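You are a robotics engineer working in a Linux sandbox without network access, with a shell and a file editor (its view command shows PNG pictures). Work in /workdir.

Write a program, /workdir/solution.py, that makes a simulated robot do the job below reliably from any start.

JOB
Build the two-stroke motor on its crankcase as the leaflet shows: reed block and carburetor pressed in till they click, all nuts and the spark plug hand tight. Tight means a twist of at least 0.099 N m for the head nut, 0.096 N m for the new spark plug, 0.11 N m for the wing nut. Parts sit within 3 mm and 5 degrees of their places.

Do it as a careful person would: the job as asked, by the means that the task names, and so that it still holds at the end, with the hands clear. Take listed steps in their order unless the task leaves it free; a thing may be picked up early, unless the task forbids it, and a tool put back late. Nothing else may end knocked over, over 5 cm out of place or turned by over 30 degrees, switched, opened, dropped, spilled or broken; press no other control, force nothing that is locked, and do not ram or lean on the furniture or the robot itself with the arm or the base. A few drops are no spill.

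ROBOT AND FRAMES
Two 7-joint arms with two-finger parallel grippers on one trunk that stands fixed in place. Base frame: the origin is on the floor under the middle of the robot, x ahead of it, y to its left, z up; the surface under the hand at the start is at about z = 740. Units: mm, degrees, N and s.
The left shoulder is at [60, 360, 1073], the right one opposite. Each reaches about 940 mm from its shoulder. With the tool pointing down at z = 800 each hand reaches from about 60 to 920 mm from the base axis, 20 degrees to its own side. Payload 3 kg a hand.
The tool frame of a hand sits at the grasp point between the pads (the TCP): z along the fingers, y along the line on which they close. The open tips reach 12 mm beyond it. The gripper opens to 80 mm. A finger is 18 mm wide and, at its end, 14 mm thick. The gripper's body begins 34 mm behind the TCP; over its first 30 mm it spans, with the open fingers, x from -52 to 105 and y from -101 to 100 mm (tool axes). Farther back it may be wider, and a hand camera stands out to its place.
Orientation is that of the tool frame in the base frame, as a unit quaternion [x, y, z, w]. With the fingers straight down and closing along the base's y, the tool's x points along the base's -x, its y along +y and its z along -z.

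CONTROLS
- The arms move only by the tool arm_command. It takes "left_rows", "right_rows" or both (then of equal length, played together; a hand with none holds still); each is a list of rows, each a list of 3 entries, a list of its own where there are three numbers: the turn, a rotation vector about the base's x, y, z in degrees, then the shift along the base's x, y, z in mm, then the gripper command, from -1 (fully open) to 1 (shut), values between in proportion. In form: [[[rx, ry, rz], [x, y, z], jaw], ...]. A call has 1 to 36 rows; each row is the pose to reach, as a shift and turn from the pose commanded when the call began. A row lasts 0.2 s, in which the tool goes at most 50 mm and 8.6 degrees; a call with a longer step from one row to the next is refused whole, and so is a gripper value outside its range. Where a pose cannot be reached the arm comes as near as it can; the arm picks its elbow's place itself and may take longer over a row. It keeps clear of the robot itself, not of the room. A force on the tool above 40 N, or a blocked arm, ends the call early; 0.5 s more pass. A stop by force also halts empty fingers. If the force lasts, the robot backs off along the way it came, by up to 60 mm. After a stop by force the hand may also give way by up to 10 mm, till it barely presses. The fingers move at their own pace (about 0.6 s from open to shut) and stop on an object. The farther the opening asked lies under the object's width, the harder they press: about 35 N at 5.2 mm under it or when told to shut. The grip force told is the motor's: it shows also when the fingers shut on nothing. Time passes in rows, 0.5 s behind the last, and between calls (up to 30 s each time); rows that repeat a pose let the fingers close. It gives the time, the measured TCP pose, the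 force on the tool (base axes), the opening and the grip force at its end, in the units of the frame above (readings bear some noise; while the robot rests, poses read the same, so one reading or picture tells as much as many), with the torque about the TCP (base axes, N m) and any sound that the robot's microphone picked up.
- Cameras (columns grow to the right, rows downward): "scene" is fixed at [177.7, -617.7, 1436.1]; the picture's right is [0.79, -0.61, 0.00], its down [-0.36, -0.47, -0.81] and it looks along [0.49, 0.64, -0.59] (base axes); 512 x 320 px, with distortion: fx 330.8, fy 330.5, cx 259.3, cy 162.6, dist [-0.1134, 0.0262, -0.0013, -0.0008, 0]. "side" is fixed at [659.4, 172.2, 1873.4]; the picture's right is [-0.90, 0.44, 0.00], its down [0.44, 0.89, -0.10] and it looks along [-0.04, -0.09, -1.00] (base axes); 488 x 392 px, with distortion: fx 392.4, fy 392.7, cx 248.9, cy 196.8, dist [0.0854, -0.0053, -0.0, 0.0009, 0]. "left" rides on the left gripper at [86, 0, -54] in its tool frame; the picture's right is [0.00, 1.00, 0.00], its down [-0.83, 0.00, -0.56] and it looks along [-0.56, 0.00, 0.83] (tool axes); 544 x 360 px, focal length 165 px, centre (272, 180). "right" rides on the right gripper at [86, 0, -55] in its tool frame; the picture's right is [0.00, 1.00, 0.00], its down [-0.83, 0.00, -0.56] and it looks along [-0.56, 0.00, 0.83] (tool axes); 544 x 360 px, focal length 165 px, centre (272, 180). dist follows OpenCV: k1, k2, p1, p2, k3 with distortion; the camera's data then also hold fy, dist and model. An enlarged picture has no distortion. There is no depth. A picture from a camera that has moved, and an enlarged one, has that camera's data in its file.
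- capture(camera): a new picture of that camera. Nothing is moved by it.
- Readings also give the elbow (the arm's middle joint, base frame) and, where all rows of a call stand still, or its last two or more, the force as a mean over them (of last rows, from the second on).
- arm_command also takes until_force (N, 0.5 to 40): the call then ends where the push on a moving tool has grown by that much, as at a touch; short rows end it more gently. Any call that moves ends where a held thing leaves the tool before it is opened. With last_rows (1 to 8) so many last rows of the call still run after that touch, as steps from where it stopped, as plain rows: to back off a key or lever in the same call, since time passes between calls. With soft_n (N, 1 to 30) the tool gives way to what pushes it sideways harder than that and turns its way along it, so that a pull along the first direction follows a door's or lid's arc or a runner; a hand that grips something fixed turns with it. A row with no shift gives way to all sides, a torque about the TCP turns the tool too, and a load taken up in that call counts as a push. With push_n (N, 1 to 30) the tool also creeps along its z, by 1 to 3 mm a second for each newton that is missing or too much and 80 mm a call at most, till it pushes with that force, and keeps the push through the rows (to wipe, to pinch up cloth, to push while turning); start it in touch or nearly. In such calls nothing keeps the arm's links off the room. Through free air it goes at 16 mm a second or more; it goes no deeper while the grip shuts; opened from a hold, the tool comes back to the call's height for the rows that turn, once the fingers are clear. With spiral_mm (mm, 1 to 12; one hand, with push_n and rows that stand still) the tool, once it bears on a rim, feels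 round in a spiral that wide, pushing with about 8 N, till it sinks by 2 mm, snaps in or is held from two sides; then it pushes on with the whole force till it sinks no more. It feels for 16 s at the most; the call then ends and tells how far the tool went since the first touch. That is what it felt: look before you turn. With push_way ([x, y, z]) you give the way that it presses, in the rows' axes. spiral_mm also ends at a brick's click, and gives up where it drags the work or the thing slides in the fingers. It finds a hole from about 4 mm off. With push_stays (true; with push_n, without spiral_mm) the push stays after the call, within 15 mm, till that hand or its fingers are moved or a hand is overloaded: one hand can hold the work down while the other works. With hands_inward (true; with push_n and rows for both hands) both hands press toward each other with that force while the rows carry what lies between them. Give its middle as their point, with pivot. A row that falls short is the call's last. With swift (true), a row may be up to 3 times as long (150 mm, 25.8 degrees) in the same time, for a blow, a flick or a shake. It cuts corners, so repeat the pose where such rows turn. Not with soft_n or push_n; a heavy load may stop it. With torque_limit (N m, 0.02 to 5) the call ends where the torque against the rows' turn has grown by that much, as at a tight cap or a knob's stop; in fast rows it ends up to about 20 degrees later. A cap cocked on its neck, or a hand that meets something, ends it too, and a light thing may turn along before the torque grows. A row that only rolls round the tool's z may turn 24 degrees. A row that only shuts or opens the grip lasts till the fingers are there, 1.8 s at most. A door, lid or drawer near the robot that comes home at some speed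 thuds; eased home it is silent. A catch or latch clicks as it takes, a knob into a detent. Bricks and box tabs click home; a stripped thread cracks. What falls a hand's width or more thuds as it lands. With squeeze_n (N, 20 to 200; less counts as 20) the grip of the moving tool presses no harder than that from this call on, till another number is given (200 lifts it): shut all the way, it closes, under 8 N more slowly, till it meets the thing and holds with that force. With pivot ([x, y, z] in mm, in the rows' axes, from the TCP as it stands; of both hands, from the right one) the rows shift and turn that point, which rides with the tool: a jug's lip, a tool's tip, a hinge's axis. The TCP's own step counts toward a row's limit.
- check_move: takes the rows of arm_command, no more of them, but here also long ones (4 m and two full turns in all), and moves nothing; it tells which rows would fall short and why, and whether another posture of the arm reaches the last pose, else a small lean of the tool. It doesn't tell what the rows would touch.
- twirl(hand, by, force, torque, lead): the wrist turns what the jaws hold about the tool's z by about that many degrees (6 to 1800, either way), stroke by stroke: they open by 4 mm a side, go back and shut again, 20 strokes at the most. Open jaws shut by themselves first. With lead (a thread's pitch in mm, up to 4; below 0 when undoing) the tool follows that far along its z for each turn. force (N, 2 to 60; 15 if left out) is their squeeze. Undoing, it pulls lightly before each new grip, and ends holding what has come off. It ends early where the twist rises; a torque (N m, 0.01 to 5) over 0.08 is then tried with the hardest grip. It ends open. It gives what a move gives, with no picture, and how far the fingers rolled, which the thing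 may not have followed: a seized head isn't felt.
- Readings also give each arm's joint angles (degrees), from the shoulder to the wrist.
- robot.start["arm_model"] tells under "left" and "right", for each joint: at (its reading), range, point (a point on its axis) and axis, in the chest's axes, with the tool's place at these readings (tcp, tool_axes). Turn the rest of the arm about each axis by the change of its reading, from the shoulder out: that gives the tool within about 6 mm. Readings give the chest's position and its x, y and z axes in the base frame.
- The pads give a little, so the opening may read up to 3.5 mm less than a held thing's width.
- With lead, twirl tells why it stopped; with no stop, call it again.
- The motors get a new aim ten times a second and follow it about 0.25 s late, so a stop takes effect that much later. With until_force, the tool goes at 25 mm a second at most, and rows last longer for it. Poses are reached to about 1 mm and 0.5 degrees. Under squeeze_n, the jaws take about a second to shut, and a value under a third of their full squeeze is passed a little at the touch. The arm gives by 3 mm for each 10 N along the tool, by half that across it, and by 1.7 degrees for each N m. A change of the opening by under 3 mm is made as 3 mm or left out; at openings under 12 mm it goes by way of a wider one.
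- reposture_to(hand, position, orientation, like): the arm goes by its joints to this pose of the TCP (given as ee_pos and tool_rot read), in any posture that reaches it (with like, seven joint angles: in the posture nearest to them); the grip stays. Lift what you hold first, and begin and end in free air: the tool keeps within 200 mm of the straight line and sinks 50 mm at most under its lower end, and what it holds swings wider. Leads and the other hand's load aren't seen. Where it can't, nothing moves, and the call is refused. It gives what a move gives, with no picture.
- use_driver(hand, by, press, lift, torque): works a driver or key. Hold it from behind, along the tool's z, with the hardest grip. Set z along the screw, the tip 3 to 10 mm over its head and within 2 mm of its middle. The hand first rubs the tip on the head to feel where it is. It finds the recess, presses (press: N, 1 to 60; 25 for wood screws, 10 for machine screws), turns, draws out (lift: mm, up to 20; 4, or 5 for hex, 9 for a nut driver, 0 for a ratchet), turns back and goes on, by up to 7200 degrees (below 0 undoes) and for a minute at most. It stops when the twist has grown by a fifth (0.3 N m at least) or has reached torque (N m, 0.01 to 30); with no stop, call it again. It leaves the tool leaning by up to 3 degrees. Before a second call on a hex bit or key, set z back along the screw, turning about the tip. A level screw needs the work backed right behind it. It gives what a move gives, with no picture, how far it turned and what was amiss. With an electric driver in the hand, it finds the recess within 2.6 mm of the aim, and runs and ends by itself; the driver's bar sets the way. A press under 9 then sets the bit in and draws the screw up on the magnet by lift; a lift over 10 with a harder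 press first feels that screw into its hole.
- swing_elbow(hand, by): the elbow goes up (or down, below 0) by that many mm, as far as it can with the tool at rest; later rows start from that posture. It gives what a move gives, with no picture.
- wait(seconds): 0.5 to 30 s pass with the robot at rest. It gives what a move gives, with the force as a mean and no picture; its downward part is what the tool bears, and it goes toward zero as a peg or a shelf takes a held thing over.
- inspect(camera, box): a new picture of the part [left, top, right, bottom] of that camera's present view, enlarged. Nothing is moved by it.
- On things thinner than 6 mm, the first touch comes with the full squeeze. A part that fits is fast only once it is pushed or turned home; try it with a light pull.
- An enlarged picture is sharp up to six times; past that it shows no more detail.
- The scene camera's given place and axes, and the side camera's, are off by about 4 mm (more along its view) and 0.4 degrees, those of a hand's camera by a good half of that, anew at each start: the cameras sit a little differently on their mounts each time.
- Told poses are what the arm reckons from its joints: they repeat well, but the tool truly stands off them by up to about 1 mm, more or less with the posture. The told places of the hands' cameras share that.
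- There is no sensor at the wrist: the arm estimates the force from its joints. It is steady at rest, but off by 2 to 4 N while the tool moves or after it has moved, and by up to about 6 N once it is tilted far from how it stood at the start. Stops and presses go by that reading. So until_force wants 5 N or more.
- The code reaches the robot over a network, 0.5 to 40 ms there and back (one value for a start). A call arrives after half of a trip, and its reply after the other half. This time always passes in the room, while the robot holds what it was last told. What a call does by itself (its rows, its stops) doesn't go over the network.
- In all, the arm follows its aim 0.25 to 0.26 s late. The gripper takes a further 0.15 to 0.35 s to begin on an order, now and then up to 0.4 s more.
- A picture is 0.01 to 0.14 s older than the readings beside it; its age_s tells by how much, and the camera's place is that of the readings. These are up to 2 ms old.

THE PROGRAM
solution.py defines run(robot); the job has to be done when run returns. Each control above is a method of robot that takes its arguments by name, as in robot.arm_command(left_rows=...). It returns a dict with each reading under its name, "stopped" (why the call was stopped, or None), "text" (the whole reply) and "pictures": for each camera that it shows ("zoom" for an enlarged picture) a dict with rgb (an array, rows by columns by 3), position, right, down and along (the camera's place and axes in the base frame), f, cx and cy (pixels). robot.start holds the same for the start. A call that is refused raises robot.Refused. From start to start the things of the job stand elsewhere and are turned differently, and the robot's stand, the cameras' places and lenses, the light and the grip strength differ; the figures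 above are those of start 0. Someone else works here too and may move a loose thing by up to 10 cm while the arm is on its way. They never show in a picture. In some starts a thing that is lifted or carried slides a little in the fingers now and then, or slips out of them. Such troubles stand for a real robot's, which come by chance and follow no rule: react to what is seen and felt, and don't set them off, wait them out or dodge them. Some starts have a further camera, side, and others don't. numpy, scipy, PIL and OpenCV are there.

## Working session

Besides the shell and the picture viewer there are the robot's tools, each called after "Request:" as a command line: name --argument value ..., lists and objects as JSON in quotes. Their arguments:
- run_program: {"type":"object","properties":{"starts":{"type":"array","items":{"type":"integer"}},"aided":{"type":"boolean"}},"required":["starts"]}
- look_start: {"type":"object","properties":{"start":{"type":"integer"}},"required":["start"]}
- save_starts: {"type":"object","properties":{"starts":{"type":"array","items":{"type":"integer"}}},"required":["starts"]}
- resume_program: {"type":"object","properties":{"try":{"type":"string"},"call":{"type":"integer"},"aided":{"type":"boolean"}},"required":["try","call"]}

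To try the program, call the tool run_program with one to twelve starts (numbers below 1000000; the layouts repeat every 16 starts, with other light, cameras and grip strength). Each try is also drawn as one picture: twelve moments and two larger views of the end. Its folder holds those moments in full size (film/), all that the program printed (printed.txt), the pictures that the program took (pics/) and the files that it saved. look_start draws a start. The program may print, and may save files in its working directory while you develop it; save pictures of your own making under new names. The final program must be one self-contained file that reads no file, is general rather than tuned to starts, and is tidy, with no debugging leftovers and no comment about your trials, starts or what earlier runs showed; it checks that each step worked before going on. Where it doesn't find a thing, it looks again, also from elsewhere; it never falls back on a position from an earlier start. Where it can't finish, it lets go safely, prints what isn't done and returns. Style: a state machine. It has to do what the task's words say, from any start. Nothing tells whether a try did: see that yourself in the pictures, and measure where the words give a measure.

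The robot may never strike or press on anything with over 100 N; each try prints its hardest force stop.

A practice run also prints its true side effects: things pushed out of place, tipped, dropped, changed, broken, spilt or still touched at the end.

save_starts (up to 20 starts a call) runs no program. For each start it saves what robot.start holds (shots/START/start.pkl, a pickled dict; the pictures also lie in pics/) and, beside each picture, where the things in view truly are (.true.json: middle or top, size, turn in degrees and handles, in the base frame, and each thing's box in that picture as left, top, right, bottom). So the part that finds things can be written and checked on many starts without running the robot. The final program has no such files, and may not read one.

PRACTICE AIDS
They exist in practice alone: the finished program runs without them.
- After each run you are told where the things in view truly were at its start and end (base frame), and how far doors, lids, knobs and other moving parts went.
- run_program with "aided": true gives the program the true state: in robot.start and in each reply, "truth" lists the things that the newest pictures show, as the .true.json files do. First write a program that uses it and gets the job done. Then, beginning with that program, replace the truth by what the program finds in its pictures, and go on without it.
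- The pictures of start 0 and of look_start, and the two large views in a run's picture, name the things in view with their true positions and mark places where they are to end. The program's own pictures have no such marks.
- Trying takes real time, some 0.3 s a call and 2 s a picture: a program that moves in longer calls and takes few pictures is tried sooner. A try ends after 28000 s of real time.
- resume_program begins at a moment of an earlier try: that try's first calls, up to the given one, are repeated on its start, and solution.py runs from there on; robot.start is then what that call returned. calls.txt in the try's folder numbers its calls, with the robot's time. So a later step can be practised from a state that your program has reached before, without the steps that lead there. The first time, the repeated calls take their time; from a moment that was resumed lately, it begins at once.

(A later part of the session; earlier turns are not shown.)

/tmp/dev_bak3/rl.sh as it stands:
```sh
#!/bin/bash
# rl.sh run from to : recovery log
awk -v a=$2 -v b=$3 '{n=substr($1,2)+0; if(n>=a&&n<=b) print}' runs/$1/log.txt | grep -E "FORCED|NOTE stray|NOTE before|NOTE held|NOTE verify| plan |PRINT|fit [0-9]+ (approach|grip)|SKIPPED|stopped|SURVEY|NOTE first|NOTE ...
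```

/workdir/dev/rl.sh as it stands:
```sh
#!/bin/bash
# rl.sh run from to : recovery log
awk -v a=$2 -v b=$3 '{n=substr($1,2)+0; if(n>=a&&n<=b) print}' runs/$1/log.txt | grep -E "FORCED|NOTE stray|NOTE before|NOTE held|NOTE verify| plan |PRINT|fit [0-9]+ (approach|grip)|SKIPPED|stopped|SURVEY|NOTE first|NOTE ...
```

```bash
cd /workdir; sed -n 312,424p dev/p6_job.py
```

```text
            views.append(hand.look(middle + square(half, half) * 1.2, 4 if half > 100 else None))
            views[-1].blockers += self.motor_solids(hand) + LEAFLET.placed(self.fixtures[LEAFLET])
        ground = self.terrain(hand, [thing for thing in self.loose if thing.kind.shape.radius > 20], LEAFLET)
        seen = strays_seen(views, (middle[:2] - half, middle[:2] + half), self.bench(hand), part, ground)
        known = [thing for thing in self.loose if thing.kind.part.tint.red == part.tint.red]
        known += [Thing(thing.kind, engine @ thing.pose) for thing in self.fitted if thing.kind is part]
        known += [Thing(HEAD_NUT, engine @ frame((*bolt, 0))) for bolt in BOLTS if part.shape.radius < 10]
        return sorted(((score, thing) for score, thing in seen if all(apart(thing, other) for other in known)),
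                      key=lambda find: -find[0])

    def search(self):
        """Looks round the place where a part was lost, each time from elsewhere, and then closely at what it finds."""
        part = self.missing()[0]
        place = self.lost[part]
        for roll in SEARCH_ROLLS:
            hand = self.nearer_hand(place)
            over = place + (*SURVEY_SHIFTS[self.searches % len(SURVEY_SHIFTS)], 260)
            finds = self.strays(hand, part, [hand.leaning(over, 0, roll)], place, 120 if self.searches < 2 else 240)
            self.searches += 1
            for find in sort_out(finds, [part] * 3):
                middle = find.pose[:3, 3]
                hand = self.nearer_hand(middle)
                poses = [hand.leaning(middle + 110 * UP, 0, roll) for roll in sorted(SEARCH_ROLLS)]
                close = self.strays(hand, part, poses, middle, find.kind.shape.radius + 12)
                note("stray", desc(find.pose), [(round(score, 2), desc(thing.pose), kname(thing.kind)) for score, thing in close[:3]])
                if close and close[0][0] > close[0][1].kind.clear:
                    self.loose.append(replace(close[0][1], seen_closely=True))
                    self.searches = 0
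                    return self.choose
        raise Setback(f"the {part.name} isn't in sight")

    def tip_over(self):
        """Pushes a part that stands on its edge over onto its base, with the fingertips."""
        thing = next(thing for thing in self.loose if not thing.kind.grips)
        way = -(thing.pose @ inverse(thing.kind.righting))[:3, 2] * (1, 1, 0)
        place = apply(thing.pose, (thing.kind.shape.hull[:, 2].max() + TIP - 10) * UP) - 38 * way
        hand, start = self.easiest([(hand, hand.leaning(place, lean, roll))
                                    for hand in self.hands for lean in (0, 15, 30) for roll in SEARCH_ROLLS], 0)
        self.travel(hand, shifted(start, 50 * UP))
        hand.set_gap(0)
        self.lose(thing, place + 80 * way)
        surely(hand.move(start, pace=5, until_force=8))
        hand.move(shifted(start, 58 * way), pace=4, until_force=15)
        surely(hand.move(shifted(hand.aim, 50 * UP)))
        return self.choose

    # The states: fetching a part

    def choose(self):
        """Plans the present step, or first a move of a part to a handier place."""
        self.plan, self.torque_stops, self.thread_left = None, 0, WING_TRAVEL
        if len(self.fitted) == len(STEPS):
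            return self.finish
        if self.missing():
            return self.search
        things = [thing for thing in self.loose if thing.kind.part is self.step[0]]
        if not things:
            raise Setback("not found")
        if not things[0].kind.grips:
            return self.tip_over
        direct = (plan for thing in things for plan in self.to_seat(thing, self.terrain(self.hands[0], self.others(thing))))
        self.plan = self.relay(self.soon_hemmed_in()) or self.cheapest(direct) or self.relay(things)
        if self.plan is None:
            self.lose(things[0], things[0].pose[:3, 3])
            raise Setback("no hand can get at it")
        return self.approach

    def to_seat(self, thing, terrain):
        part = thing.kind.part
        rise = part.entry if part.finish == "screw" else 0.0
        yaws = np.arange(0, 360, part.shape.period if part.shape.period > 60 else 15) + CARB_LEAD * (part is CARB)
        for hand in self.hands:
            yield from plans_for(hand, thing, terrain, part, shifted(self.seat(hand), rise * UP), yaws, part.release, False)

    def to_spot(self, thing, terrain, becomes, spot, yaws=ALL_ROUND):
        spot = shifted(spot, -becomes.foot * UP)
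        for hand in self.hands:
            for plan in plans_for(hand, thing, terrain, becomes, spot, yaws, (0, 10), True):
                yield replace(plan, spot=spot)

    def cheapest(self, plans):
        return min(plans, key=lambda plan: plan.cost + 60 * sum(map(plan.resembles, self.failed_plans)), default=None)

    def soon_hemmed_in(self):
        """The later parts that no hand could take any more once the present one is on the motor."""
        hand, kind = self.hands[0], self.step[0]
        terrain = self.terrain(hand, [Thing(kind, self.seat(hand))])
        return [thing for thing in self.loose if thing.kind.part is not kind and thing.kind.rest != RACK_HEIGHT and thing.kind.grips
                and not any(can_take(hand, thing, terrain) for hand in self.hands)]

    def relay(self, things):
        """A plan to set one of the things down on a bare place of the bench that both hands reach easily: upright if
        it can be, or else lying so that it can be taken on from there."""
        hand = self.hands[0]
        engine, bench = self.engine[hand], self.bench(hand)
        places = [np.array([engine[0, 3] - back, y, bench]) for back in range(110, 201, 15) for y in range(-400, 401, 20)]
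        places.sort(key=lambda place: max(norm((place - hand.shoulder)[:2]) for hand in self.hands))
        for thing in things:
            terrain, kind, part = self.terrain(hand, self.others(thing)), thing.kind, thing.kind.part
            patch = square(8, kind.shape.radius + 35) + UP
            bare = [place for place in places if terrain.headroom(place + patch)[-1] > 0
                    and all(apart(Thing(kind, frame(place)), other) for other in self.others(thing))]
            for place in bare[:24:4]:
                spot = frame(place, yaw_of(engine))
                plan = self.cheapest(self.to_spot(thing, terrain, part, spot)) if part.stands else None
                if plan is None and kind.upright:
                    laid = {yaw: Thing(kind, turned(spot, yaw)) for yaw in range(0, 360, 30)}
                    onward = {yaw: self.cheapest(self.to_seat(there, terrain))
                              or part.stands and self.cheapest(self.to_spot(there, terrain, part, spot)) for yaw, there in laid.items()}
                    plans = self.to_spot(thing, terrain, kind, spot, [yaw for yaw in laid if onward[yaw]])
                    plan = self.cheapest(replace(plan, cost=plan.cost + onward[plan.yaw].cost) for plan in plans)
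                if plan:
                    return plan
```

```bash
cd /workdir; cat dev/p5_plan.py dev/p5b_find.py
```

```text
# ---------------------------------------------------------------- planning grasps and ways

MARGINS = (2, 4, 7, 12)
LEAST_REACH, LEAST_ROLL, LEAST_BEND = 7.0, 12.0, 3.0


class Terrain:
    """The heights of all that stands on the bench, on a 1 mm grid, widened by each of the margins."""
    CORNER, SIZE = np.array([380, -850]), np.array([800, 1600])

    def __init__(self, solids, bench):
        points = np.vstack([solid.points(1.5) for solid in solids])
        heights = np.full(self.SIZE, bench, np.float32)
        np.maximum.at(heights, self.cells(points), points[:, 2].astype(np.float32))
        self.bench, self.maps = bench, []
        for more in np.diff((0, *MARGINS)):
            heights = cv2.dilate(heights, cv2.getStructuringElement(cv2.MORPH_ELLIPSE, (2 * more + 1, 2 * more + 1)))
            self.maps.append(heights)

    def cells(self, points):
        return tuple(np.clip(np.rint(points[:, :2] - self.CORNER).astype(int), 0, self.SIZE - 1).T)

    def rise(self, points):
        """How high the terrain is above the bench at these points."""
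        return self.maps[0][self.cells(points)] - self.bench

    def headroom(self, points):
        """For each margin, how far the points are at least above the terrain."""
        cells = self.cells(points)
        return np.array([np.min(points[:, 2] - heights[cells]) for heights in self.maps])


BODY_POINTS = np.vstack([solid.points(3 if index < 4 else 12) for index, solid in enumerate(GRIPPER_BODY)])
BODY_POINTS = BODY_POINTS[(BODY_POINTS[:, 2] > -90) | (np.hypot(*BODY_POINTS[:, :2].T) < 47)]
FOREARM_POINTS = np.vstack([solid.points(15) for solid in FOREARM_BODY])


@functools.lru_cache(maxsize=None)
def finger_points(gap):
    return np.vstack([solid.points(3) for solid in finger_solids(gap)])


def headroom(hand, pose, gap, terrain):
    """For each margin, how far the hand could sink from this pose before it comes that near to anything."""
    arm = terrain.headroom(apply(hand.forearm(pose)[0], FOREARM_POINTS))[-1] - 2 * np.array(MARGINS)
    body = terrain.headroom(apply(pose, BODY_POINTS)) - MARGINS
    return np.min([arm, body, terrain.headroom(apply(pose, finger_points(gap))) - 1.0], axis=0)


def strain(hand, pose, gap, terrain, give=0.0):
    """How awkward a pose is, infinite where it can't be taken, and how far it has to be raised (`give` at most)."""
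    reach, roll = hand.spare_reach(pose), hand.spare_roll(pose)
    if reach < LEAST_REACH or roll < LEAST_ROLL or hand.forearm(pose)[1] < LEAST_BEND:
        return math.inf, 0.0
    room = headroom(hand, pose, gap, terrain)
    if room[0] + give < 0:
        return math.inf, 0.0
    raised = max(0.0, -room[1] if room[1] + give >= 0 else -room[0])
    tightness = np.dot(room + raised < 0, (0, 18, 6, 3))
    return tightness + 0.3 * raised + max(0, 25 - reach) + 0.3 * max(0, 50 - roll) + 0.02 * abs(hand.roll(pose)), raised


def hold_for(tip, place, angle, pitch):
    """The tool's pose in the frame of the part that it holds."""
    lean = math.radians(pitch)
    return frame((place, 0, tip + TIP * math.cos(lean) + 9 * abs(math.sin(lean))), angle, 180 + pitch)


@functools.lru_cache(maxsize=None)
def holds_of(kind):
    """All holds in which the gripper's body keeps clear of the part, as (grip, tip, place, angle, pitch)."""
    holds = [(grip, *hold) for grip in kind.grips
             for hold in itertools.product(grip.tips, grip.places, grip.angles, range(-grip.pitch, grip.pitch + 1, 5))]
    return [hold for hold in holds
            if all(solid.distance(apply(hold_for(*hold[1:]), BODY_POINTS[::3])).min() > 3 for solid in kind.shape.solids)]


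def can_take(hand, thing, terrain):
    return any(strain(hand, thing.pose @ hold_for(*hold), grip.open_gap, terrain)[0] < math.inf
               for grip, *hold in sorted(holds_of(thing.kind), key=lambda hold: abs(hold[-1])) if not grip.makeshift)


@dataclass
class Plan:
    """One hand's way to take a thing to its seat, or to a spot on the way, where it is turned by `yaw`,
    is of the kind `becomes` and is let go `release` above."""
    cost: float
    hand: Hand
    thing: Thing
    grip: Grip
    hold: np.ndarray
    rock: float
    grounded: bool
    yaw: float
    becomes: Kind
    release: float
    spot: np.ndarray = None

    @property
    def grasp(self):
        return self.thing.pose @ self.hold @ frame(roll=self.rock)

    @property
    def righting(self):
        return righting(self.thing.kind, self.becomes)

    def resembles(self, other):
        return (self.hand is other.hand and norm((self.grasp - other.grasp)[:3, 3]) < 15
                and norm(turn_between(self.grasp, other.grasp)) < 30)

    def put_back(self):
        self.spot, self.yaw, self.becomes = self.thing.pose, 0, self.thing.kind


def righting(kind, becomes):
    return frame() if becomes is kind else kind.righting


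def plans_for(hand, thing, terrain, becomes, goal, yaws, release, makeshift):
    """All ways in which the hand can take the thing to the goal, at one of the yaws, and let it go between the
    heights of `release`."""
    low, high = release
    upright = righting(thing.kind, becomes)

    @functools.lru_cache(maxsize=None)
    def setting_down(gap, tip, place, angle, pitch, yaw):
        pose = goal @ frame(yaw=yaw) @ upright @ hold_for(tip, place, angle, pitch)
        return strain(hand, shifted(pose, low * UP), gap, terrain, high - low)

    for grip, tip, place, angle, pitch in holds_of(thing.kind):
        if grip.makeshift and not makeshift:
            continue
        hold = hold_for(tip, place, angle, pitch)
        awkward = max(0.8 * pitch, -2 * pitch) + 0.8 * (abs(place) - abs(grip.places[0])) + 1.5 * (tip - grip.tips[0])
        awkward += 30 * (tip == ON_GROUND) + 40 * grip.makeshift
        cost, rock = min((strain(hand, thing.pose @ hold @ frame(roll=rock), grip.open_gap, terrain)[0] + 4 * abs(rock), rock)
                         for rock in np.unique(np.linspace(-grip.rock, grip.rock, 7)))
        grasp = thing.pose @ hold @ frame(roll=rock)
        if cost == math.inf or terrain.headroom(apply(grasp, finger_points(grip.width + 5)))[0] < 1:
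            continue
        grounded = tip == ON_GROUND and terrain.headroom(apply(grasp, finger_points(grip.open_gap)))[0] < 4
        for yaw in yaws:
            turns = (angle, pitch, yaw) if place or thing.kind.upright else ((angle + yaw) % 360, pitch, 0)
            more, raised = setting_down(grip.open_gap, tip, place, *turns)
            if more < math.inf:
                yield Plan(awkward + cost + more, hand, thing, grip, hold, rock, grounded, yaw, becomes, low + raised)


# ---------------------------------------------------------------- finding things

def lying(shape, shift, rise, turn):
    """A spread for a thing that stands level."""
    return np.array([shift, shift, rise, 0.01, 0.01, turn if shape.period else 0.01])


def has_tint(view, kind, pose):
    """Whether the part's top face has its colour, as far as a highlight lets that be seen."""
    tint = kind.tint
    if tint is None:
        return True
    spots = apply(pose, ring(tint.radius, tint.height)[:, :3])
    spots = spots[view.frames(spots) & view.unhidden(spots)]
    if len(spots) < 4:
        return True
    colour = np.median(view.colour(spots), axis=0)
    ratios, burnt_out = -np.diff(np.log(colour + 8)), colour[:2] > 240
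    return all((low < ratio or burnt) and ratio < high for ratio, burnt, (low, high) in zip(ratios, burnt_out, (tint.red, tint.yellow)))


def peaks_within(view, shape, area, height, step, count, yaw=0.0, span=360.0, ground=None):
    """The best matching poses within the area (its two corners), so many for each patch of it, as (score, pose)."""
    half = min(60, (area[1][0] - area[0][0]) / 2)
    marks = [np.arange(low + half, high + half - 1, 2 * half) for low, high in zip(*area)]
    return [peak for x, y in itertools.product(*marks)
            for peak in peaks(view, shape, frame((x, y, height), yaw), half + step, step, span, count, ground)]


def sightings(view, shape, area, height, count, yaw=0.0, span=360.0):
    """The likeliest poses of a level shape at this height within the area, as (clarity, pose)."""
    step = max(shape.step, min(shape.radius / 12, 3.0))
    found = sorted(peaks_within(view, shape, area, height, step, min(count, 3), yaw, span), key=lambda peak: -peak[0])
    poses = [fit([view], shape, pose, lying(shape, 4, 0.02, 8), (3, 2, 1.5)) for _, pose in found[:count]]
    return sorted(((clarity(view, shape, pose) or 0.0, pose) for pose in poses), key=lambda seen: -seen[0])


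def best_sighting(views, shape, area, height, span):
    """The clearest sighting of a thing whose x axis points to the robot's right, give or take half the span."""
    return max((seen for view in views for seen in sightings(view, shape, area, height, 2, -90, span)), key=lambda seen: seen[0])


def things_seen(view, area, bench, kind, count, ground):
    """Sightings of a kind of part, at the height at which it is laid out, as (score, thing).
    One that would float over the ground or sink into it scores less."""
    gaps = ((clear, pose, ground.headroom(pose[None, :3, 3])[0])
            for clear, pose in sightings(view, kind.shape, area, bench + kind.rest, count + 5))
    return [(clear - 0.2 * (abs(gap) > 5), Thing(kind, pose)) for clear, pose, gap in gaps
            if clear > kind.clear and gap > -30 and has_tint(view, kind, pose)]


def propped(kind):
    """The attitudes in which a broad part may lean on something."""
    shape = kind.shape
    return [frame((0, 0, 0.7 * shape.radius * math.sin(math.radians(tilt))), pitch=tilt) @ frame(yaw=way)
            for tilt in (16, 32) for way in range(0, shape.period or 1, 45) if shape.radius > 23 and kind.stands and not kind.upright]


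def stray_poses(views, kind, area, bench, ground):
    """The likeliest poses of a kind of part that lies anywhere on the ground within the area."""
    shape, leans = kind.shape, propped(kind)
    for view in views:
        found = peaks_within(view, shape, area, bench - kind.foot, shape.step, 3, ground=ground)
        leaning = [(score, pose @ lean) for lean in leans for score, pose in
                   peaks_within(view, shape.tipped(lean, [shape.edges], shape.usual_share), area, bench, 1.5 * shape.step, 1, ground=ground)]
        spread = np.array([8, 8, 6, 6, 6, 8]) if leans or len(views) > 1 else lying(shape, 4, 0.02, 8)
        for some, count in ((found, 20), (leaning, 10)):
            for _, pose in sorted(some, key=lambda peak: -peak[0])[:count]:
                blur = blur_for(view, pose[:3, 3], shape.step)
                pose = fit([view], shape, pose, spread, (2 * blur, blur, 3, 2, 1.5))
                yield fit(views, shape, pose, spread, (10, 7, 5, 3, 2, 1.5)) if len(views) > 1 else pose


def strays_seen(views, area, bench, part, ground):
    """Sightings of a part, standing, leaning or fallen over, as (score, thing).
    One that would float over the ground or sink into it scores less."""
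    seen = things_seen(views[0], area, bench, part, 1, ground) if part.rest else []
    for kind in (part, *(kind for kind in FALLEN if kind.upright is part)):
        for pose in stray_poses(views, kind, area, bench, ground):
            showing = [(view, clarity(view, kind.shape, pose, evenly=True)) for view in views]
            showing = [(clear, has_tint(view, kind, pose)) for view, clear in showing if clear is not None]
            clear, tinted = np.mean(showing or [(0, 0)], axis=0)
            around = bench + ground.rise(apply(pose, ring(min(kind.shape.radius, 9) + 2, 0)[:, :3]))
            afloat = np.median(np.abs(around - kind.foot - pose[2, 3])) - kind.shape.radius * math.sin(math.radians(tilt_of(pose)))
            if clear > kind.clear and tinted >= 0.5:
                seen.append((clear - 0.03 * max(0.0, afloat - 1), Thing(kind, pose)))
    return seen


def exhaust_shown(view, pose):
    """Above zero where the view shows the cylinder's exhaust at this pose, below where it shows that it is missing."""
    return match(view, EXHAUST, pose, square(1, 1), 1.2).max() - 0.2 * view.seen(EXHAUST, pose)[1]


def apart(first, second):
    reach = max(first.kind.shape.radius, second.kind.shape.radius)
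    return norm((first.pose - second.pose)[:2, 3]) > 0.8 * reach


def room_for(part, things, wanted):
    return sum(thing.kind.part is part for thing in things) < wanted.count(part)


def sort_out(seen, wanted):
    """Of sighted things, clearest first, those that don't stand in another's place, as many of a kind as wanted."""
    chosen = []
    for _, thing in sorted(seen, key=lambda one: -one[0]):
        if room_for(thing.kind.part, chosen, wanted) and all(apart(thing, other) for other in chosen):
            chosen.append(thing)
    return chosen
```

```bash
cd /workdir; cat dev/p3b_parts.py dev/p4_hand.py
```

```text
# ---------------------------------------------------------------- the parts and the leaflet's steps

@dataclass(frozen=True)
class Grip:
    """How the fingers may take a part: across what width, with their ends how high over the part's origin, from which
    sides, leaning how far about the closing line (pitch) and across it (rock), and where along the part's x.
    A makeshift grip only serves to bring the part to a better place."""
    width: float
    tips: tuple
    angles: tuple
    pitch: int = 0
    rock: int = 0
    places: tuple = (0,)
    room: float = 8.0
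    squeeze: float = 200.0
    give: float = 4.0
    held_shape: Shape = None
    makeshift: bool = False

    @property
    def open_gap(self):
        return self.width + 2 * self.room


@dataclass(frozen=True)
class Tint:
    """Limits of a top face's colour: log of red over green, and of green over blue."""
    radius: float
    height: float
    red: tuple = (-0.25, 0.28)
    yellow: tuple = (-0.25, 0.28)


@dataclass(frozen=True, eq=False)
class Kind:
    """A kind of part. It is laid out `rest` above the bench, meets its guide `entry` above its seat and may be let go
    between the two heights of `release` above it. A part that has fallen over is a kind of its own, with its origin
    on the ground; `righting` is where that origin goes when the part is stood up."""
    name: str
    shape: Shape
    rest: float
    tint: Tint
    grips: tuple
    entry: float
    release: tuple
    finish: str = "drop"
    clear: float = 0.5
    stands: bool = True
    upright: "Kind" = None
    righting: np.ndarray = field(default_factory=frame)

    @property
    def part(self):
        return self.upright or self

    @property
    def foot(self):
        return 0.0 if self.upright else min(0.0, self.shape.hull[:, 2].min())

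    def fallen(self, attitude, edges, *grips, lean=0.0):
        """This part lying in that attitude, in which it shows these edges. It may be stood up with some lean;
        with no grips, it is tipped over onto its base."""
        return replace(self, shape=self.shape.tipped(attitude, edges, 0.5), tint=None, grips=grips, clear=0.36, upright=self,
                       righting=frame(pitch=lean) @ inverse(attitude))


@dataclass(eq=False)
class Thing:
    kind: Kind
    pose: np.ndarray
    seen_closely: bool = False

    @property
    def solids(self):
        return self.kind.shape.placed(self.pose)


BY_SIDES, BY_ENDS = (0, 180), (90, 270)
BY_FLATS = tuple(range(30, 390, 60))
ALL_ROUND = tuple(range(0, 360, 15))
ON_GROUND = 0.7
GASKET_GRIPS = (Grip(58, (-7.5, -2.5, ON_GROUND), BY_SIDES, pitch=25, places=(0, -10, 10), squeeze=20),
                Grip(58, (-2.5, ON_GROUND), BY_SIDES, pitch=45, places=(-22, 22), room=4, squeeze=20, makeshift=True),
                Grip(23.4, (-2.5, ON_GROUND), BY_ENDS, pitch=45, places=(-27.3, 27.3), room=3, squeeze=20, makeshift=True))

BASE_GASKET = Kind("base gasket", GASKET, 20, Tint(23, 1.5, (-1.5, -0.15), (-0.2, 0.8)), GASKET_GRIPS, STUD_TOP, (8, 66))
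BARREL = Kind("cylinder", CYLINDER, 0, Tint(23, 52),
              (Grip(58, (29, 35, 41), BY_SIDES, pitch=30, rock=8, places=(0, -10, 10)),
               Grip(23.4, (33, 39), BY_ENDS, pitch=25, places=(27.3,), room=3)), 90.5, (0, 24))
HEAD_GASKET = Kind("head gasket", GASKET, 20, Tint(23, 1.5, (0.1, 1.0), (0.1, 1.0)), GASKET_GRIPS, 38.5, (9, 18))
CYLINDER_HEAD = Kind("cylinder head", HEAD, 0, Tint(7.5, 27),
                     (Grip(58, (4, 9, 13), BY_SIDES, pitch=30, rock=8),), 37, (0, 6), clear=0.45)
HEAD_WASHER = Kind("washer", WASHER, 18, Tint(5.3, 4, (-0.2, 0.6), (0.25, 1.4)),
                   (Grip(14.2, (-6.3, ON_GROUND), ALL_ROUND, room=6),
                    Grip(14.2, (ON_GROUND,), ALL_ROUND, pitch=45, room=4, makeshift=True)), 13, (7.3, 9.5))
HEAD_NUT = Kind("head nut", NUT, 0, Tint(5, 12),
                (Grip(13, (2,), BY_FLATS, room=6), Grip(13, (2,), BY_FLATS, pitch=45, room=4, makeshift=True)), 9, (0, 0), "screw")
SPARK_PLUG = Kind("spark plug", PLUG, RACK_HEIGHT, Tint(1, 55),
                  (Grip(10.9, (26.5,), ALL_ROUND, pitch=50),), 10, (0, 0), "screw", 0.45, stands=False)
REED_BLOCK = Kind("reed block", REED, RACK_HEIGHT, Tint(12.8, 21),
                  (Grip(30.8, (10.5,), ALL_ROUND, pitch=50, room=6, squeeze=20, give=16, held_shape=FLANGE),),
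                  20, (0, 0), "press")
CARB = Kind("carburetor", CARBURETOR, RACK_HEIGHT, Tint(12, 42),
            (Grip(4.6, (44,), ALL_ROUND, pitch=50),), 10, (0, 0), "press", 0.45)
FILTER_DISH = Kind("filter dish", DISH, 0, Tint(19, 3), (Grip(56, (2,), ALL_ROUND, pitch=30),), 43, (0, 0))
PLEATED_FILTER = Kind("pleated filter", FILTER, 0, Tint(18, 27.3, (0.3, 1.5), (0.2, 1.2)),
                      (Grip(47, (12,), ALL_ROUND, pitch=25, squeeze=20),), 40, (0, 0))
FILTER_COVER = Kind("filter cover", COVER, 0, Tint(18, 9.7, (0.3, 1.8), (-0.3, 0.3)),
                    (Grip(56, (2,), ALL_ROUND, pitch=25),), 12, (0, 0))
WING = Kind("wing nut", WING_NUT, 0, Tint(4.7, 9),
            (Grip(31, (5,), BY_ENDS, room=6), Grip(31, (2,), BY_ENDS, pitch=45, room=4, makeshift=True)), 9, (7, 7), "spin", 0.38)

FALLEN = [
    HEAD_NUT.fallen(frame((-6, 0, 6.5), pitch=90), NUT_SIDE,
                    Grip(15, (1.5,), BY_SIDES, pitch=50, places=(5, 2), room=5, makeshift=True), lean=15),
    SPARK_PLUG.fallen(frame((-20, 0, 8), pitch=90), PLUG_SIDE, Grip(18, (1.5,), BY_SIDES, pitch=50, room=6)),
    REED_BLOCK.fallen(frame((0, 0, 15), pitch=55) @ frame(yaw=90), REED_SIDE,
                      Grip(30.8, (14.8,), BY_SIDES, pitch=50, places=(20.6,), room=6, squeeze=20, give=16)),
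    *(CARB.fallen(frame((-30, 0, 14.8), pitch=90) @ frame(yaw=side), CARBURETOR_SIDE,
                  Grip(4.6, (5,), BY_SIDES, pitch=55, places=(30,), room=6)) for side in (-90, 90)),
    CYLINDER_HEAD.fallen(frame((0, 12, 29), roll=90), HEAD_SIDE),
]

CROSSWISE = [STUDS[index] for index in (3, 0, 1, 2)]

# Each step: the part, and its seat in the crankcase's frame.
STEPS = [
    (BASE_GASKET, (0, 0, 0)),
    (BARREL, (0, 0, 1.5)),
    (HEAD_GASKET, (0, 0, 53.5)),
    (CYLINDER_HEAD, (0, 0, 55)),
    *((HEAD_WASHER, (*stud, 79)) for stud in CROSSWISE),
    *((HEAD_NUT, (*stud, 83)) for stud in CROSSWISE),
    (SPARK_PLUG, (0, 0, 83)),
    (REED_BLOCK, (*PORT, 0)),
    (CARB, (*PORT, 21)),
    (FILTER_DISH, (*PORT, 63)),
    (PLEATED_FILTER, (*PORT, 66)),
    (FILTER_COVER, (*PORT, 88)),
    (WING, (*PORT, 97)),
]


# ---------------------------------------------------------------- the arms

FULL_GAP = 80.0
TIP = 12.0
WRIST_BACK, WRIST_ASIDE = 207.0, 88.0
UPPER_ARM, FOREARM, FOREARM_KINK = 326.6, 392.8, math.radians(12.1)
ROW_SHIFT, ROW_TURN, ROWS_PER_CALL = 45.0, 8.0, 36
MAX_ZOOM = 6.0

GRIPPER_BODY = [Solid(20, 102, 8, -95, -34), Solid(16, 16, 0, -83, -44, (-36, 0)), Solid(14, 14, 0, -78, -48, (93, 0)),
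                Solid(30, 8, 0, -80, -52, (50, 0)), disc(46, -250, -90)]
FOREARM_BODY = [disc(54, -52, 130).placed(frame(roll=-90)), Solid(42, 42, 30, -230, 0, (0, 82))]


def finger_solids(gap):
    return [solid for side in (-1, 1) for solid in (Solid(9, 7, 0, -8, TIP, (0, side * (gap / 2 + 7))),
                                                    Solid(10.5, 13, 0, -34, -8, (0, side * (gap / 2 + 13))))]


def between(start, end, share):
    return nudged(start, share * pose_error(start, end))


class Hand:
    """One arm with its gripper and camera."""

    def __init__(self, robot, side, sounds):
        self.robot, self.side, self.sign, self.sounds = robot, side, 1 if side == "left" else -1, sounds
        self.reading = robot.start
        model = robot.start["arm_model"][side]
        chest = np.array(robot.start["chest axes"], float)
        self.shoulder = np.array(robot.start["chest position"], float) + np.array(model["point"][0]) @ chest
        self.roll_range = model["range"][-1]
        self.correction, self.offset = np.eye(4), np.zeros(3)
        self.first_view = View(robot.start["pictures"][side], self.correction)
        self.mount = inverse(self.pose) @ self.first_view.told
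        self.asked_gap, self.aim, self.calibrated = FULL_GAP, self.pose, False
        self.rest = self.leaning(self.shoulder + (330, -self.sign * 30, 40), 0, 0)

    @property
    def pose(self):
        pose = frame(self.reading[self.side + "_ee_pos"])
        pose[:3, :3] = Rotation.from_quat(self.reading[self.side + "_tool_rot"]).as_matrix()
        return pose

    @property
    def gap(self):
        return float(self.reading[self.side + "_finger_gap"])

    @property
    def askew(self):
        """Whether the upper arm has rolled far from its usual posture, in which the elbow is up."""
        return abs(self.reading[self.side + "_joint angles"][2]) > 45

    # What the arm can reach

    def inward(self, place, axis):
        """The direction across the tool's axis in which the wrist joint lies."""
        way = self.shoulder - place
        return unit(way - (way @ axis) * axis)

    def wrist(self, pose):
        return pose[:3, 3] - WRIST_BACK * pose[:3, 2] + WRIST_ASIDE * self.inward(pose[:3, 3], pose[:3, 2])

    def spare_reach(self, pose):
        return UPPER_ARM + FOREARM - norm(self.wrist(pose) - self.shoulder)

    def within_reach(self, pose, spare):
        """The pose, drawn in toward the shoulder where it is too far."""
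        while self.spare_reach(pose) < spare and norm((pose[:3, 3] - self.shoulder)[:2]) > 300:
            pose = shifted(pose, 3 * self.inward(pose[:3, 3], UP))
        return pose

    def forearm(self, pose):
        """The forearm's frame at the wrist with the elbow up (z along it, y toward its side cover), and the wrist's bend."""
        out = frame(self.wrist(pose))
        way, axis = out[:3, 3] - self.shoulder, pose[:3, 2]
        dip = math.acos(min(1.0, (FOREARM ** 2 + way @ way - UPPER_ARM ** 2) / (2 * FOREARM * norm(way)))) + FOREARM_KINK
        across = unit(np.cross(UP, way))
        along = math.cos(dip) * unit(way) + math.sin(dip) * np.cross(across, unit(way))
        hinge = np.cross(along, axis)
        cover = -self.sign * unit(hinge)
        out[:3, :3] = np.column_stack([np.cross(cover, along), cover, along])
        return out, math.degrees(math.atan2(hinge @ across, along @ axis))

    def roll(self, pose):
        """The angle that the last joint takes at this pose."""
        inward = self.inward(pose[:3, 3], pose[:3, 2])
        angle = self.sign * math.degrees(math.atan2(inward @ pose[:3, 1], inward @ pose[:3, 0]))
        middle = sum(self.roll_range) / 2
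        return middle + wrapped(angle - middle)

    def spare_roll(self, pose):
        roll = self.roll(pose)
        return min(roll - self.roll_range[0], self.roll_range[1] - roll)

    def posed(self, place, axis, roll):
        axis = unit(np.asarray(axis, float))
        inward, pose = self.inward(place, axis), frame(place)
        pose[:3, :3] = np.column_stack([inward, np.cross(axis, inward), axis])
        return pose @ frame(yaw=-self.sign * roll)

    def leaning(self, place, lean, roll):
        """The tool at this place with its fingers leaning away from the shoulder by so many degrees."""
        place = np.asarray(place, float)
        return self.posed(place, -UP - math.tan(math.radians(lean)) * self.inward(place, UP), roll)

    def route(self, start, end, count):
        """Poses from start to end along which the last joint stays within its range."""
        shares = np.arange(1, count + 1) / count
        first, last = self.roll(start), self.roll(end)
        if abs(last - first) < 45:
            return [between(start, end, share) for share in shares]
        blends = [(1 - share) * start + share * end for share in shares]
        return [self.posed(blend[:3, 3], blend[:3, 2], first + share * (last - first)) for blend, share in zip(blends, shares)]

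    # Moving

    def call(self, control, **arguments):
        reply = getattr(self.robot, control)(**arguments)
        self.sounds += re.findall("snap|pop", "".join(re.findall("heard:.*", reply["text"])))
        return reply

    def send(self, control, **arguments):
        try:
            self.reading = self.call(control, **arguments)
        except self.robot.Refused as refusal:
            return f"the robot refused: {refusal}"
        self.aim = self.pose
        return self.reading["stopped"]

    def command(self, steps, **options):
        """Plays steps, each a shift and a turn from the present aim; tells why the call stopped, if it did."""
        jaw = float(np.clip(1 - 2 * self.asked_gap / FULL_GAP, -1, 1))
        rows = [[np.degrees(step[3:]).tolist(), step[:3].tolist(), jaw] for step in steps]
        aim = nudged(self.aim, steps[-1])
        stop = self.send("arm_command", **{self.side + "_rows": rows}, **options)
        if not stop and norm((aim - self.pose)[:3, 3]) < 2.5 and norm(turn_between(aim, self.pose)) < 1.5:
            self.aim = between(aim, self.pose, 0.25)
        return stop or ("the arm fell short" if norm((aim - self.pose)[:3, 3]) > 12 or norm(turn_between(aim, self.pose)) > 6 else None)

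    def move(self, *goals, pace=ROW_SHIFT, **options):
        """Goes through the poses at so many mm a row; tells why it stopped short, if it did."""
        poses, start = [], self.aim
        for goal in goals:
            turn = max(norm(turn_between(start, goal)), abs(self.roll(goal) - self.roll(start)))
            count = max(1, math.ceil(norm(goal[:3, 3] - start[:3, 3]) / pace), math.ceil(turn / ROW_TURN))
            while True:
                leg = self.route(start, goal, count)
                if all(norm(turn_between(a, b)) <= ROW_TURN for a, b in zip([start] + leg, leg)):
                    break
                count += 1
            poses, start = poses + leg, goal
        while poses:
            steps = [pose_error(self.aim, pose) for pose in poses[:ROWS_PER_CALL]]
            steps = list(itertools.takewhile(lambda step: norm(step[3:]) < 3.0, steps))
            stop = self.command(steps, **options)
            if stop:
                return stop
            poses = poses[len(steps):]
        return None

    def settle(self, goal, within):
        """Goes to the goal until it is hit closely: the joints move in small steps, so each go lands elsewhere."""
        for go in range(16):
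            self.move(turned(goal, 0.7 * (-1) ** go))
            if go * within > 0.5 and norm((self.pose - goal)[:2, 3]) < within + 0.015 * go:
                return

    def straighten(self):
        self.send("reposture_to", hand=self.side, position=self.rest[:3, 3].tolist(),
                  orientation=Rotation.from_matrix(self.rest[:3, :3]).as_quat().tolist(),
                  like=list(self.robot.start[self.side + "_joint angles"]))

    def twirl(self, by, force=15, **options):
        return self.send("twirl", hand=self.side, by=by, force=force, **options)

    def push_down(self, force):
        """Presses straight down until the force is reached. The aim leans inward, as the arm gives outward under load."""
        way = 0.08 * self.inward(self.pose[:3, 3], UP) - UP
        return self.move(shifted(self.aim, (8 + 0.6 * force) * way), pace=0.75, until_force=force)

    def set_gap(self, gap, **options):
        self.asked_gap = gap
        return self.command([np.zeros(6)], **options)

    # Looking

    def settle_mount(self, poses, views):
        """Parts the camera's told place into its mount on the tool and an offset that is the same at all poses."""
        rows = np.vstack([np.hstack([pose[:3, :3], np.eye(3)[:, :2]]) for pose in poses])
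        apart = np.concatenate([(view.told - pose)[:3, 3] for pose, view in zip(poses, views)])
        self.mount[:3, 3], self.offset[:2] = np.split(np.linalg.lstsq(rows, apart, rcond=None)[0], [3])
        turns = Rotation.from_matrix([pose[:3, :3].T @ view.told[:3, :3] for pose, view in zip(poses, views)])
        self.mount[:3, :3] = turns.mean().as_matrix()
        for view in views:
            view.told = view.pose = shifted(view.told, -self.offset)
        self.calibrated = True

    def look(self, points, zoom=None):
        """An enlarged picture of the points. At a given zoom it is pieced together from as many as that takes."""
        base = self.first_view
        local = apply(inverse(self.pose @ self.mount @ self.correction), points)
        pixels = np.clip(base.centre + 0.5 + base.focal * local[:, :2] / np.maximum(local[:, 2:], 20), 0, base.size)
        low, high = pixels.min(0), pixels.max(0)
        zoom = zoom or float(np.clip(np.min(base.size / np.maximum(high - low, 1)), 1.1, MAX_ZOOM))
        tile = base.size / zoom
        counts = np.clip(np.ceil((high - low) / tile - 0.15), 1, int(zoom)).astype(int)
        corner = np.clip((low + high - counts * tile) / 2, 0, base.size - counts * tile)
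        boxes = [[corner + tile * (column, row) for column in range(counts[0])] for row in range(counts[1])]
        tiles = [[self.call("inspect", camera=self.side, box=np.r_[box, box + tile].tolist())["pictures"]["zoom"]
                  for box in row] for row in boxes]
        view = View({**tiles[0][0], "rgb": np.vstack([np.hstack([one["rgb"] for one in row]) for row in tiles])},
                    self.correction, self.offset)
        view.tool = view.told @ inverse(self.mount)
        view.blockers = [solid.placed(view.tool) for solid in finger_solids(self.gap) + GRIPPER_BODY[:1]]
        return view
```

```bash
cd /workdir; cat dev/e6.py; dev/rl.sh 056_start2 60 260
```

```text
_all=list(STEPS); MAX_SETBACKS=4
_first=[0,1,2,3,4,5,8,9,12,13,14,15,16,17,18]; STOP_AT=15
DROPS={'cylinder head':'roll','head nut':'pitch','spark plug':'pitch','reed block':'pitch','carburetor':'pitch','wing nut':'pitch'}
STEPS[:]=[_all[i] for i in _first]+[s for i,s in enumerate(_all) if i not in _first]
_carry=Builder.carry; _dropped=set(); _rng=[]
def carry(self):
    plan=self.plan; hand=plan.hand; name=plan.thing.kind.part.name
    if not _rng: _rng.append(np.random.default_rng(int(abs(self.engine[hand][0,3])*1000)))
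    rng=_rng[0]
    if len(self.fitted) not in _dropped and plan.spot is None and name in DROPS:
        _dropped.add(len(self.fitted))
        goal=self.target(35); start=hand.pose; T=self.terrain(hand,self.others(plan.thing)); shape=plan.thing.kind.shape; best=None
        for k in range(400):
            p=(start+rng.uniform(0,0.6)*(goal-start))[:3,3]+rng.normal(0,15+k/6,3); p[2]=T.bench+1
            if T.headroom(p+square(6,shape.radius+12)+UP)[0]<0 or p[0]<540: continue
            ang=rng.choice([-1,1])*rng.uniform(60,90)
            part=frame(p,rng.uniform(0,360))@frame(**{DROPS[name]:ang}); pts=apply(part,shape.hull)
            part=shifted(part,(T.bench+10-pts[:,2].min())*UP); pose=part@inverse(self.held)
            c,raised=strain(hand,pose,80,T,45)
            if c<math.inf: best=shifted(pose,raised*UP); break
        if best is not None:
            self.travel(hand,best); hand.move(best)
            hand.set_gap(80); hand.send('wait',seconds=1); hand.move(shifted(hand.aim,60*UP)); hand.set_gap(0); hand.robot.capture(camera=hand.side)
            log('FORCED DROP',name,best[:3,3],round(raised)); tr(self,name.split()[-1][:5])
            self.setbacks-=1
            raise Setback('dropped on purpose')
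    return _carry(self)
carry.__name__='carry'
Builder.carry=carry
def give_up(self):
    kind=self.step[0]; log('SKIPPED',kind.name)
    if self.plan:
        h=self.plan.hand; self.held=None; h.move(h.within_reach(shifted(h.pose,60*UP),4)); h.set_gap(80)
    self.loose=[t for t in self.loose if t.kind.upright is not kind]
    if kind in (BARREL,CYLINDER_HEAD,REED_BLOCK,CARB,WING): return self.finish
    self.lost.pop(kind,None); self.fitted.append(Thing(kind,frame(self.step[1]))); self.stages=self.setbacks=self.searches=0; self.failed_plans=[]
    return self.choose
Builder.give_up=give_up
Builder.run_down=lambda self: None
[60] NOTE first down to 85.55 False
[65] NOTE verify [-0. -0.13 -0.38] [-0.01 0.14 -0.12] 0.7
[65] plan left 61 (850.25,166.16,739.85) y-81.2 hold (27.30,0.00,52.38) y-90.0 t10.0 rock 0.0 yaw 0.0 rel 12.1 spot False cylinder -> cylinder 23.4 
[68] fit 8 approach CYLINDER (850.21,165.60,739.72) y-81.3 moved [-0.04 -0.56 -0.13 0. -0. -0.03] [0.79]
[72] fit 9 grip CYLINDER (850.16,165.74,739.69) y-81.2 moved [-0.05 0.14 -0.03 0. -0. 0.1 ] [0.8]
[73] arm_c l 1 {'squeeze_n': 200.0} [854.7, 138.5, 792.5] gap 20.5 36.8 t 150.4 q [2, 35, -44] 
[73] NOTE before [-9.31 -27.46 51.59] plan [-9.1 -27.3 51.58]
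[75] NOTE held [-9.29 -28.43 51.77] slid [0.02 -1.13 0.18] [-0.05 0.12 -0.03] 0.76
[77] NOTE held [-9.33 -28.43 51.75] slid [-0.04 0.01 -0.02] [-0.02 -0.06 -0.09] 0.8
[80] NOTE held [-9.31 -28.45 51.77] slid [0.02 -0.02 0.02] [0.01 0.02 0.02] 0.8
[82] NOTE first down to 85.23 False
[88] NOTE verify [-0.06 0.1 -0.28] [-0.31 0.19 -0.08] 0.72
[88] plan left 6 (670.15,287.34,759.85) y-90.5 hold (0.00,0.00,4.50) y0.0 rock 0.0 yaw 0.0 rel 9.0 spot False head gasket -> head gasket 58 
[92] fit 15 approach GASKET (669.71,287.81,759.79) y-90.5 moved [-0.45 0.47 -0.07 0. -0. -0.02] [0.75]
[96] fit 16 grip GASKET (669.79,287.41,759.84) y-90.5 moved [0.08 -0.4 0.06 -0. -0. 0.01] [0.76]
[97] arm_c l 1 {'squeeze_n': 20} [669.9, 287.8, 764.5] gap 57.1 17.4 t 193.1 q [-29, 36, -44] 
[97] NOTE before [-0.23 -0.22 4.92] plan [0. 0. 4.5]
[99] NOTE held [-0.5 -0.07 4.78] slid [-0.26 -0.07 -0.15] [-0.35 -0.04 -0.02] 0.75
[101] NOTE held [-0.49 -0.06 4.8 ] slid [0.01 0.01 0.02] [0.04 0.02 0.01] 0.75
[104] NOTE held [-0.45 -0.07 4.79] slid [0.04 -0.01 -0.01] [0. -0.03 -0. ] 0.71
[106] NOTE first down to 32.42 False
[111] NOTE verify [-0. 0.23 0.78] [0.29 -0.42 -0.3 ] 0.75
[111] plan left 27 (837.46,306.92,739.85) y66.3 hold (0.00,0.00,17.92) y180.0 t15.0 rock 0.0 yaw 180.0 rel 0.0 spot False cylinder head -> cylinder head 58 
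[113] fit 22 approach HEAD (845.80,301.68,738.91) y76.5 moved [-0.3 -0.44 -0.94 0. -0. 0.59] [0.15]
[113] PRINT cylinder head: the cylinder head isn't where it was
[117] SURVEY cylinder head 3
[133] plan left 12 (781.04,231.53,739.91) y68.1 hold (0.00,0.00,16.00) y180.0 rock 0.0 yaw 180.0 rel 0.0 spot False cylinder head -> cylinder head 58 
[136] fit 23 approach HEAD (780.99,231.74,739.44) y68.1 moved [-0.05 -0.75 -0.47 0. -0. -0.01] [0.73]
[140] fit 24 grip HEAD (781.06,231.22,739.95) y68.1 moved [0.07 -0.52 0.52 -0. 0. -0.04] [0.6]
[141] arm_c l 1 {'squeeze_n': 200.0} [780.9, 231.8, 755.3] gap 58.1 36.7 t 272.6 q [-15, 36, -42] 
[141] NOTE before [-0.05 -0.25 15.83] plan [0. 0. 16.]
[143] NOTE held [-0.3 -0.05 15.69] slid [-0.25 -0.05 -0.14] [-0.07 -0.07 -0.11] 0.6
[144] arm_c l 23 [781.6, 234.5, 846.2] gap 13.9 0.1 t 275.7 q [-20, 41, -38] stopped in row 3 (left hand): the held thing left the tool
[144] PRINT cylinder head: stopped in row 3 (left hand): the held thing left the tool
[158] NOTE stray (784.52,232.58,737.64) y65.1 t2.2 [((0.69), '(782.92,232.98,739.84) y65.0 t0.1', 'cylinder head'), ((0.69), '(782.92,232.98,739.85) y65.0 t0.2', 'cylinder head'), ((0.69), '(782.92,23
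[158] plan left 12 (782.92,232.98,739.84) y65.0 t0.1 hold (0.00,0.00,16.00) y180.0 rock 0.0 yaw 180.0 rel 0.0 spot False cylinder head -> cylinder head 58 
[161] fit 26 approach HEAD (782.78,232.89,739.67) y64.9 t0.1 moved [-0.13 -0.09 -0.17 -0. -0. -0.02] [0.73]
[165] fit 27 grip HEAD (783.07,232.84,739.88) y64.9 t0.1 moved [0.29 -0.06 0.2 -0. -0. -0. ] [0.59]
[166] arm_c l 1 {'squeeze_n': 200.0} [782.6, 233.1, 755.4] gap 58.1 37.5 t 331.7 q [-15, 36, -42] 
[166] NOTE before [0.09 0.13 15.5 ] plan [0. 0. 16.]
[168] NOTE held [0.12 0.02 15.64] slid [0.03 0.02 0.14] [-0.22 -0.08 -0.12] 0.57
[170] NOTE held [0.04 0.03 15.66] slid [-0.08 0.01 0.02] [0.03 0.1 0.03] 0.5
[173] NOTE held [0.18 0.02 15.64] slid [0.13 -0.02 -0.02] [0.04 0.05 -0.01] 0.51
[175] NOTE first down to 31.35 False
[180] NOTE verify [-0.14 -0.04 0.67] [0.53 0.22 -0.07] 0.53
[180] plan left 14 (598.14,272.98,757.85) y0.0 hold (0.00,0.00,5.70) y-90.0 rock 0.0 yaw 150.0 rel 7.3 spot False washer -> washer 14.2 
[182] fit 33 approach WASHER (597.62,273.13,757.85) y-0.0 moved [0.14 0.15 -0. 0. -0. 0. ] [0.82]
[186] fit 34 grip WASHER (597.72,272.78,757.81) y0.0 moved [0.1 -0.35 -0.03 -0. 0. 0. ] [0.79]
[187] arm_c l 1 {'squeeze_n': 200.0} [597.6, 273.2, 763.5] gap 13.2 37.4 t 359.4 q [-27, 32, -43] 
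[187] NOTE before [-0.08 -0.4 5.88] plan [0. 0. 5.7]
[189] NOTE held [-0.09 -0.04 5.5 ] slid [-0.02 -0.04 -0.39] [-0.38 -0.02 -0. ] 0.77
[191] NOTE held [-0.11 -0.06 5.5 ] slid [-0.02 -0.02 -0. ] [-0.31 0.18 -0. ] 0.74
[194] NOTE held [-0.13 -0.05 5.51] slid [-0.02 0. 0.02] [-0. -0.06 0. ] 0.74
[196] NOTE first down to 11.72 False
[201] NOTE verify [0.11 -0. -0.31] [-0.07 0.22 0. ] 0.76
[201] plan left 14 (598.54,323.44,757.91) y-0.0 hold (0.00,0.00,5.70) y-90.0 rock 0.0 yaw 165.0 rel 7.3 spot False washer -> washer 14.2 
[203] fit 40 approach WASHER (598.34,322.57,757.90) y0.0 moved [-0.2 -0.21 -0. 0. 0. 0. ] [0.82]
[203] PRINT washer: the washer isn't where it was
[207] SURVEY washer 5
[223] plan left 14 (598.50,372.78,758.05) y0.0 hold (0.00,0.00,5.70) y-90.0 rock 0.0 yaw 165.0 rel 7.3 spot False washer -> washer 14.2 
[226] fit 41 approach WASHER (598.50,373.53,758.04) y0.0 moved [-0. 0.09 -0. 0. -0. 0. ] [0.81]
[226] PRINT washer: the washer isn't where it was
[243] NOTE stray (598.57,372.95,758.05) y-0.0 [((0.81), '(598.22,373.14,758.05) y-0.0', 'washer'), ((0.59), '(598.53,373.03,758.12) y0.0 t0.7', 'washer'), ((0.59), '(598.53,373.03,758.11) y0.0 t0.7', 
[243] plan left 14 (598.99,422.84,758.05) y0.0 hold (0.00,0.00,5.70) y-90.0 rock 0.0 yaw 165.0 rel 7.3 spot False washer -> washer 14.2 
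[245] fit 42 approach WASHER (598.90,423.09,758.04) y0.0 moved [-0.09 -0.41 -0. 0. 0. 0. ] [0.81]
[245] PRINT washer: the washer isn't where it was
[260] NOTE stray (599.36,422.84,758.05) y0.0 [((0.82), '(599.16,422.56,758.05) y-0.0', 'washer'), ((0.59), '(599.08,422.79,758.16) y0.0 t0.8', 'washer'), ((0.59), '(599.08,422.79,758.17) y0.0 t0.8', '
[260] plan left 18 (599.16,422.56,758.05) y-0.0 hold (0.00,0.00,5.70) y90.0 rock 0.0 yaw 345.0 rel 7.3 spot False washer -> washer 14.2 
```

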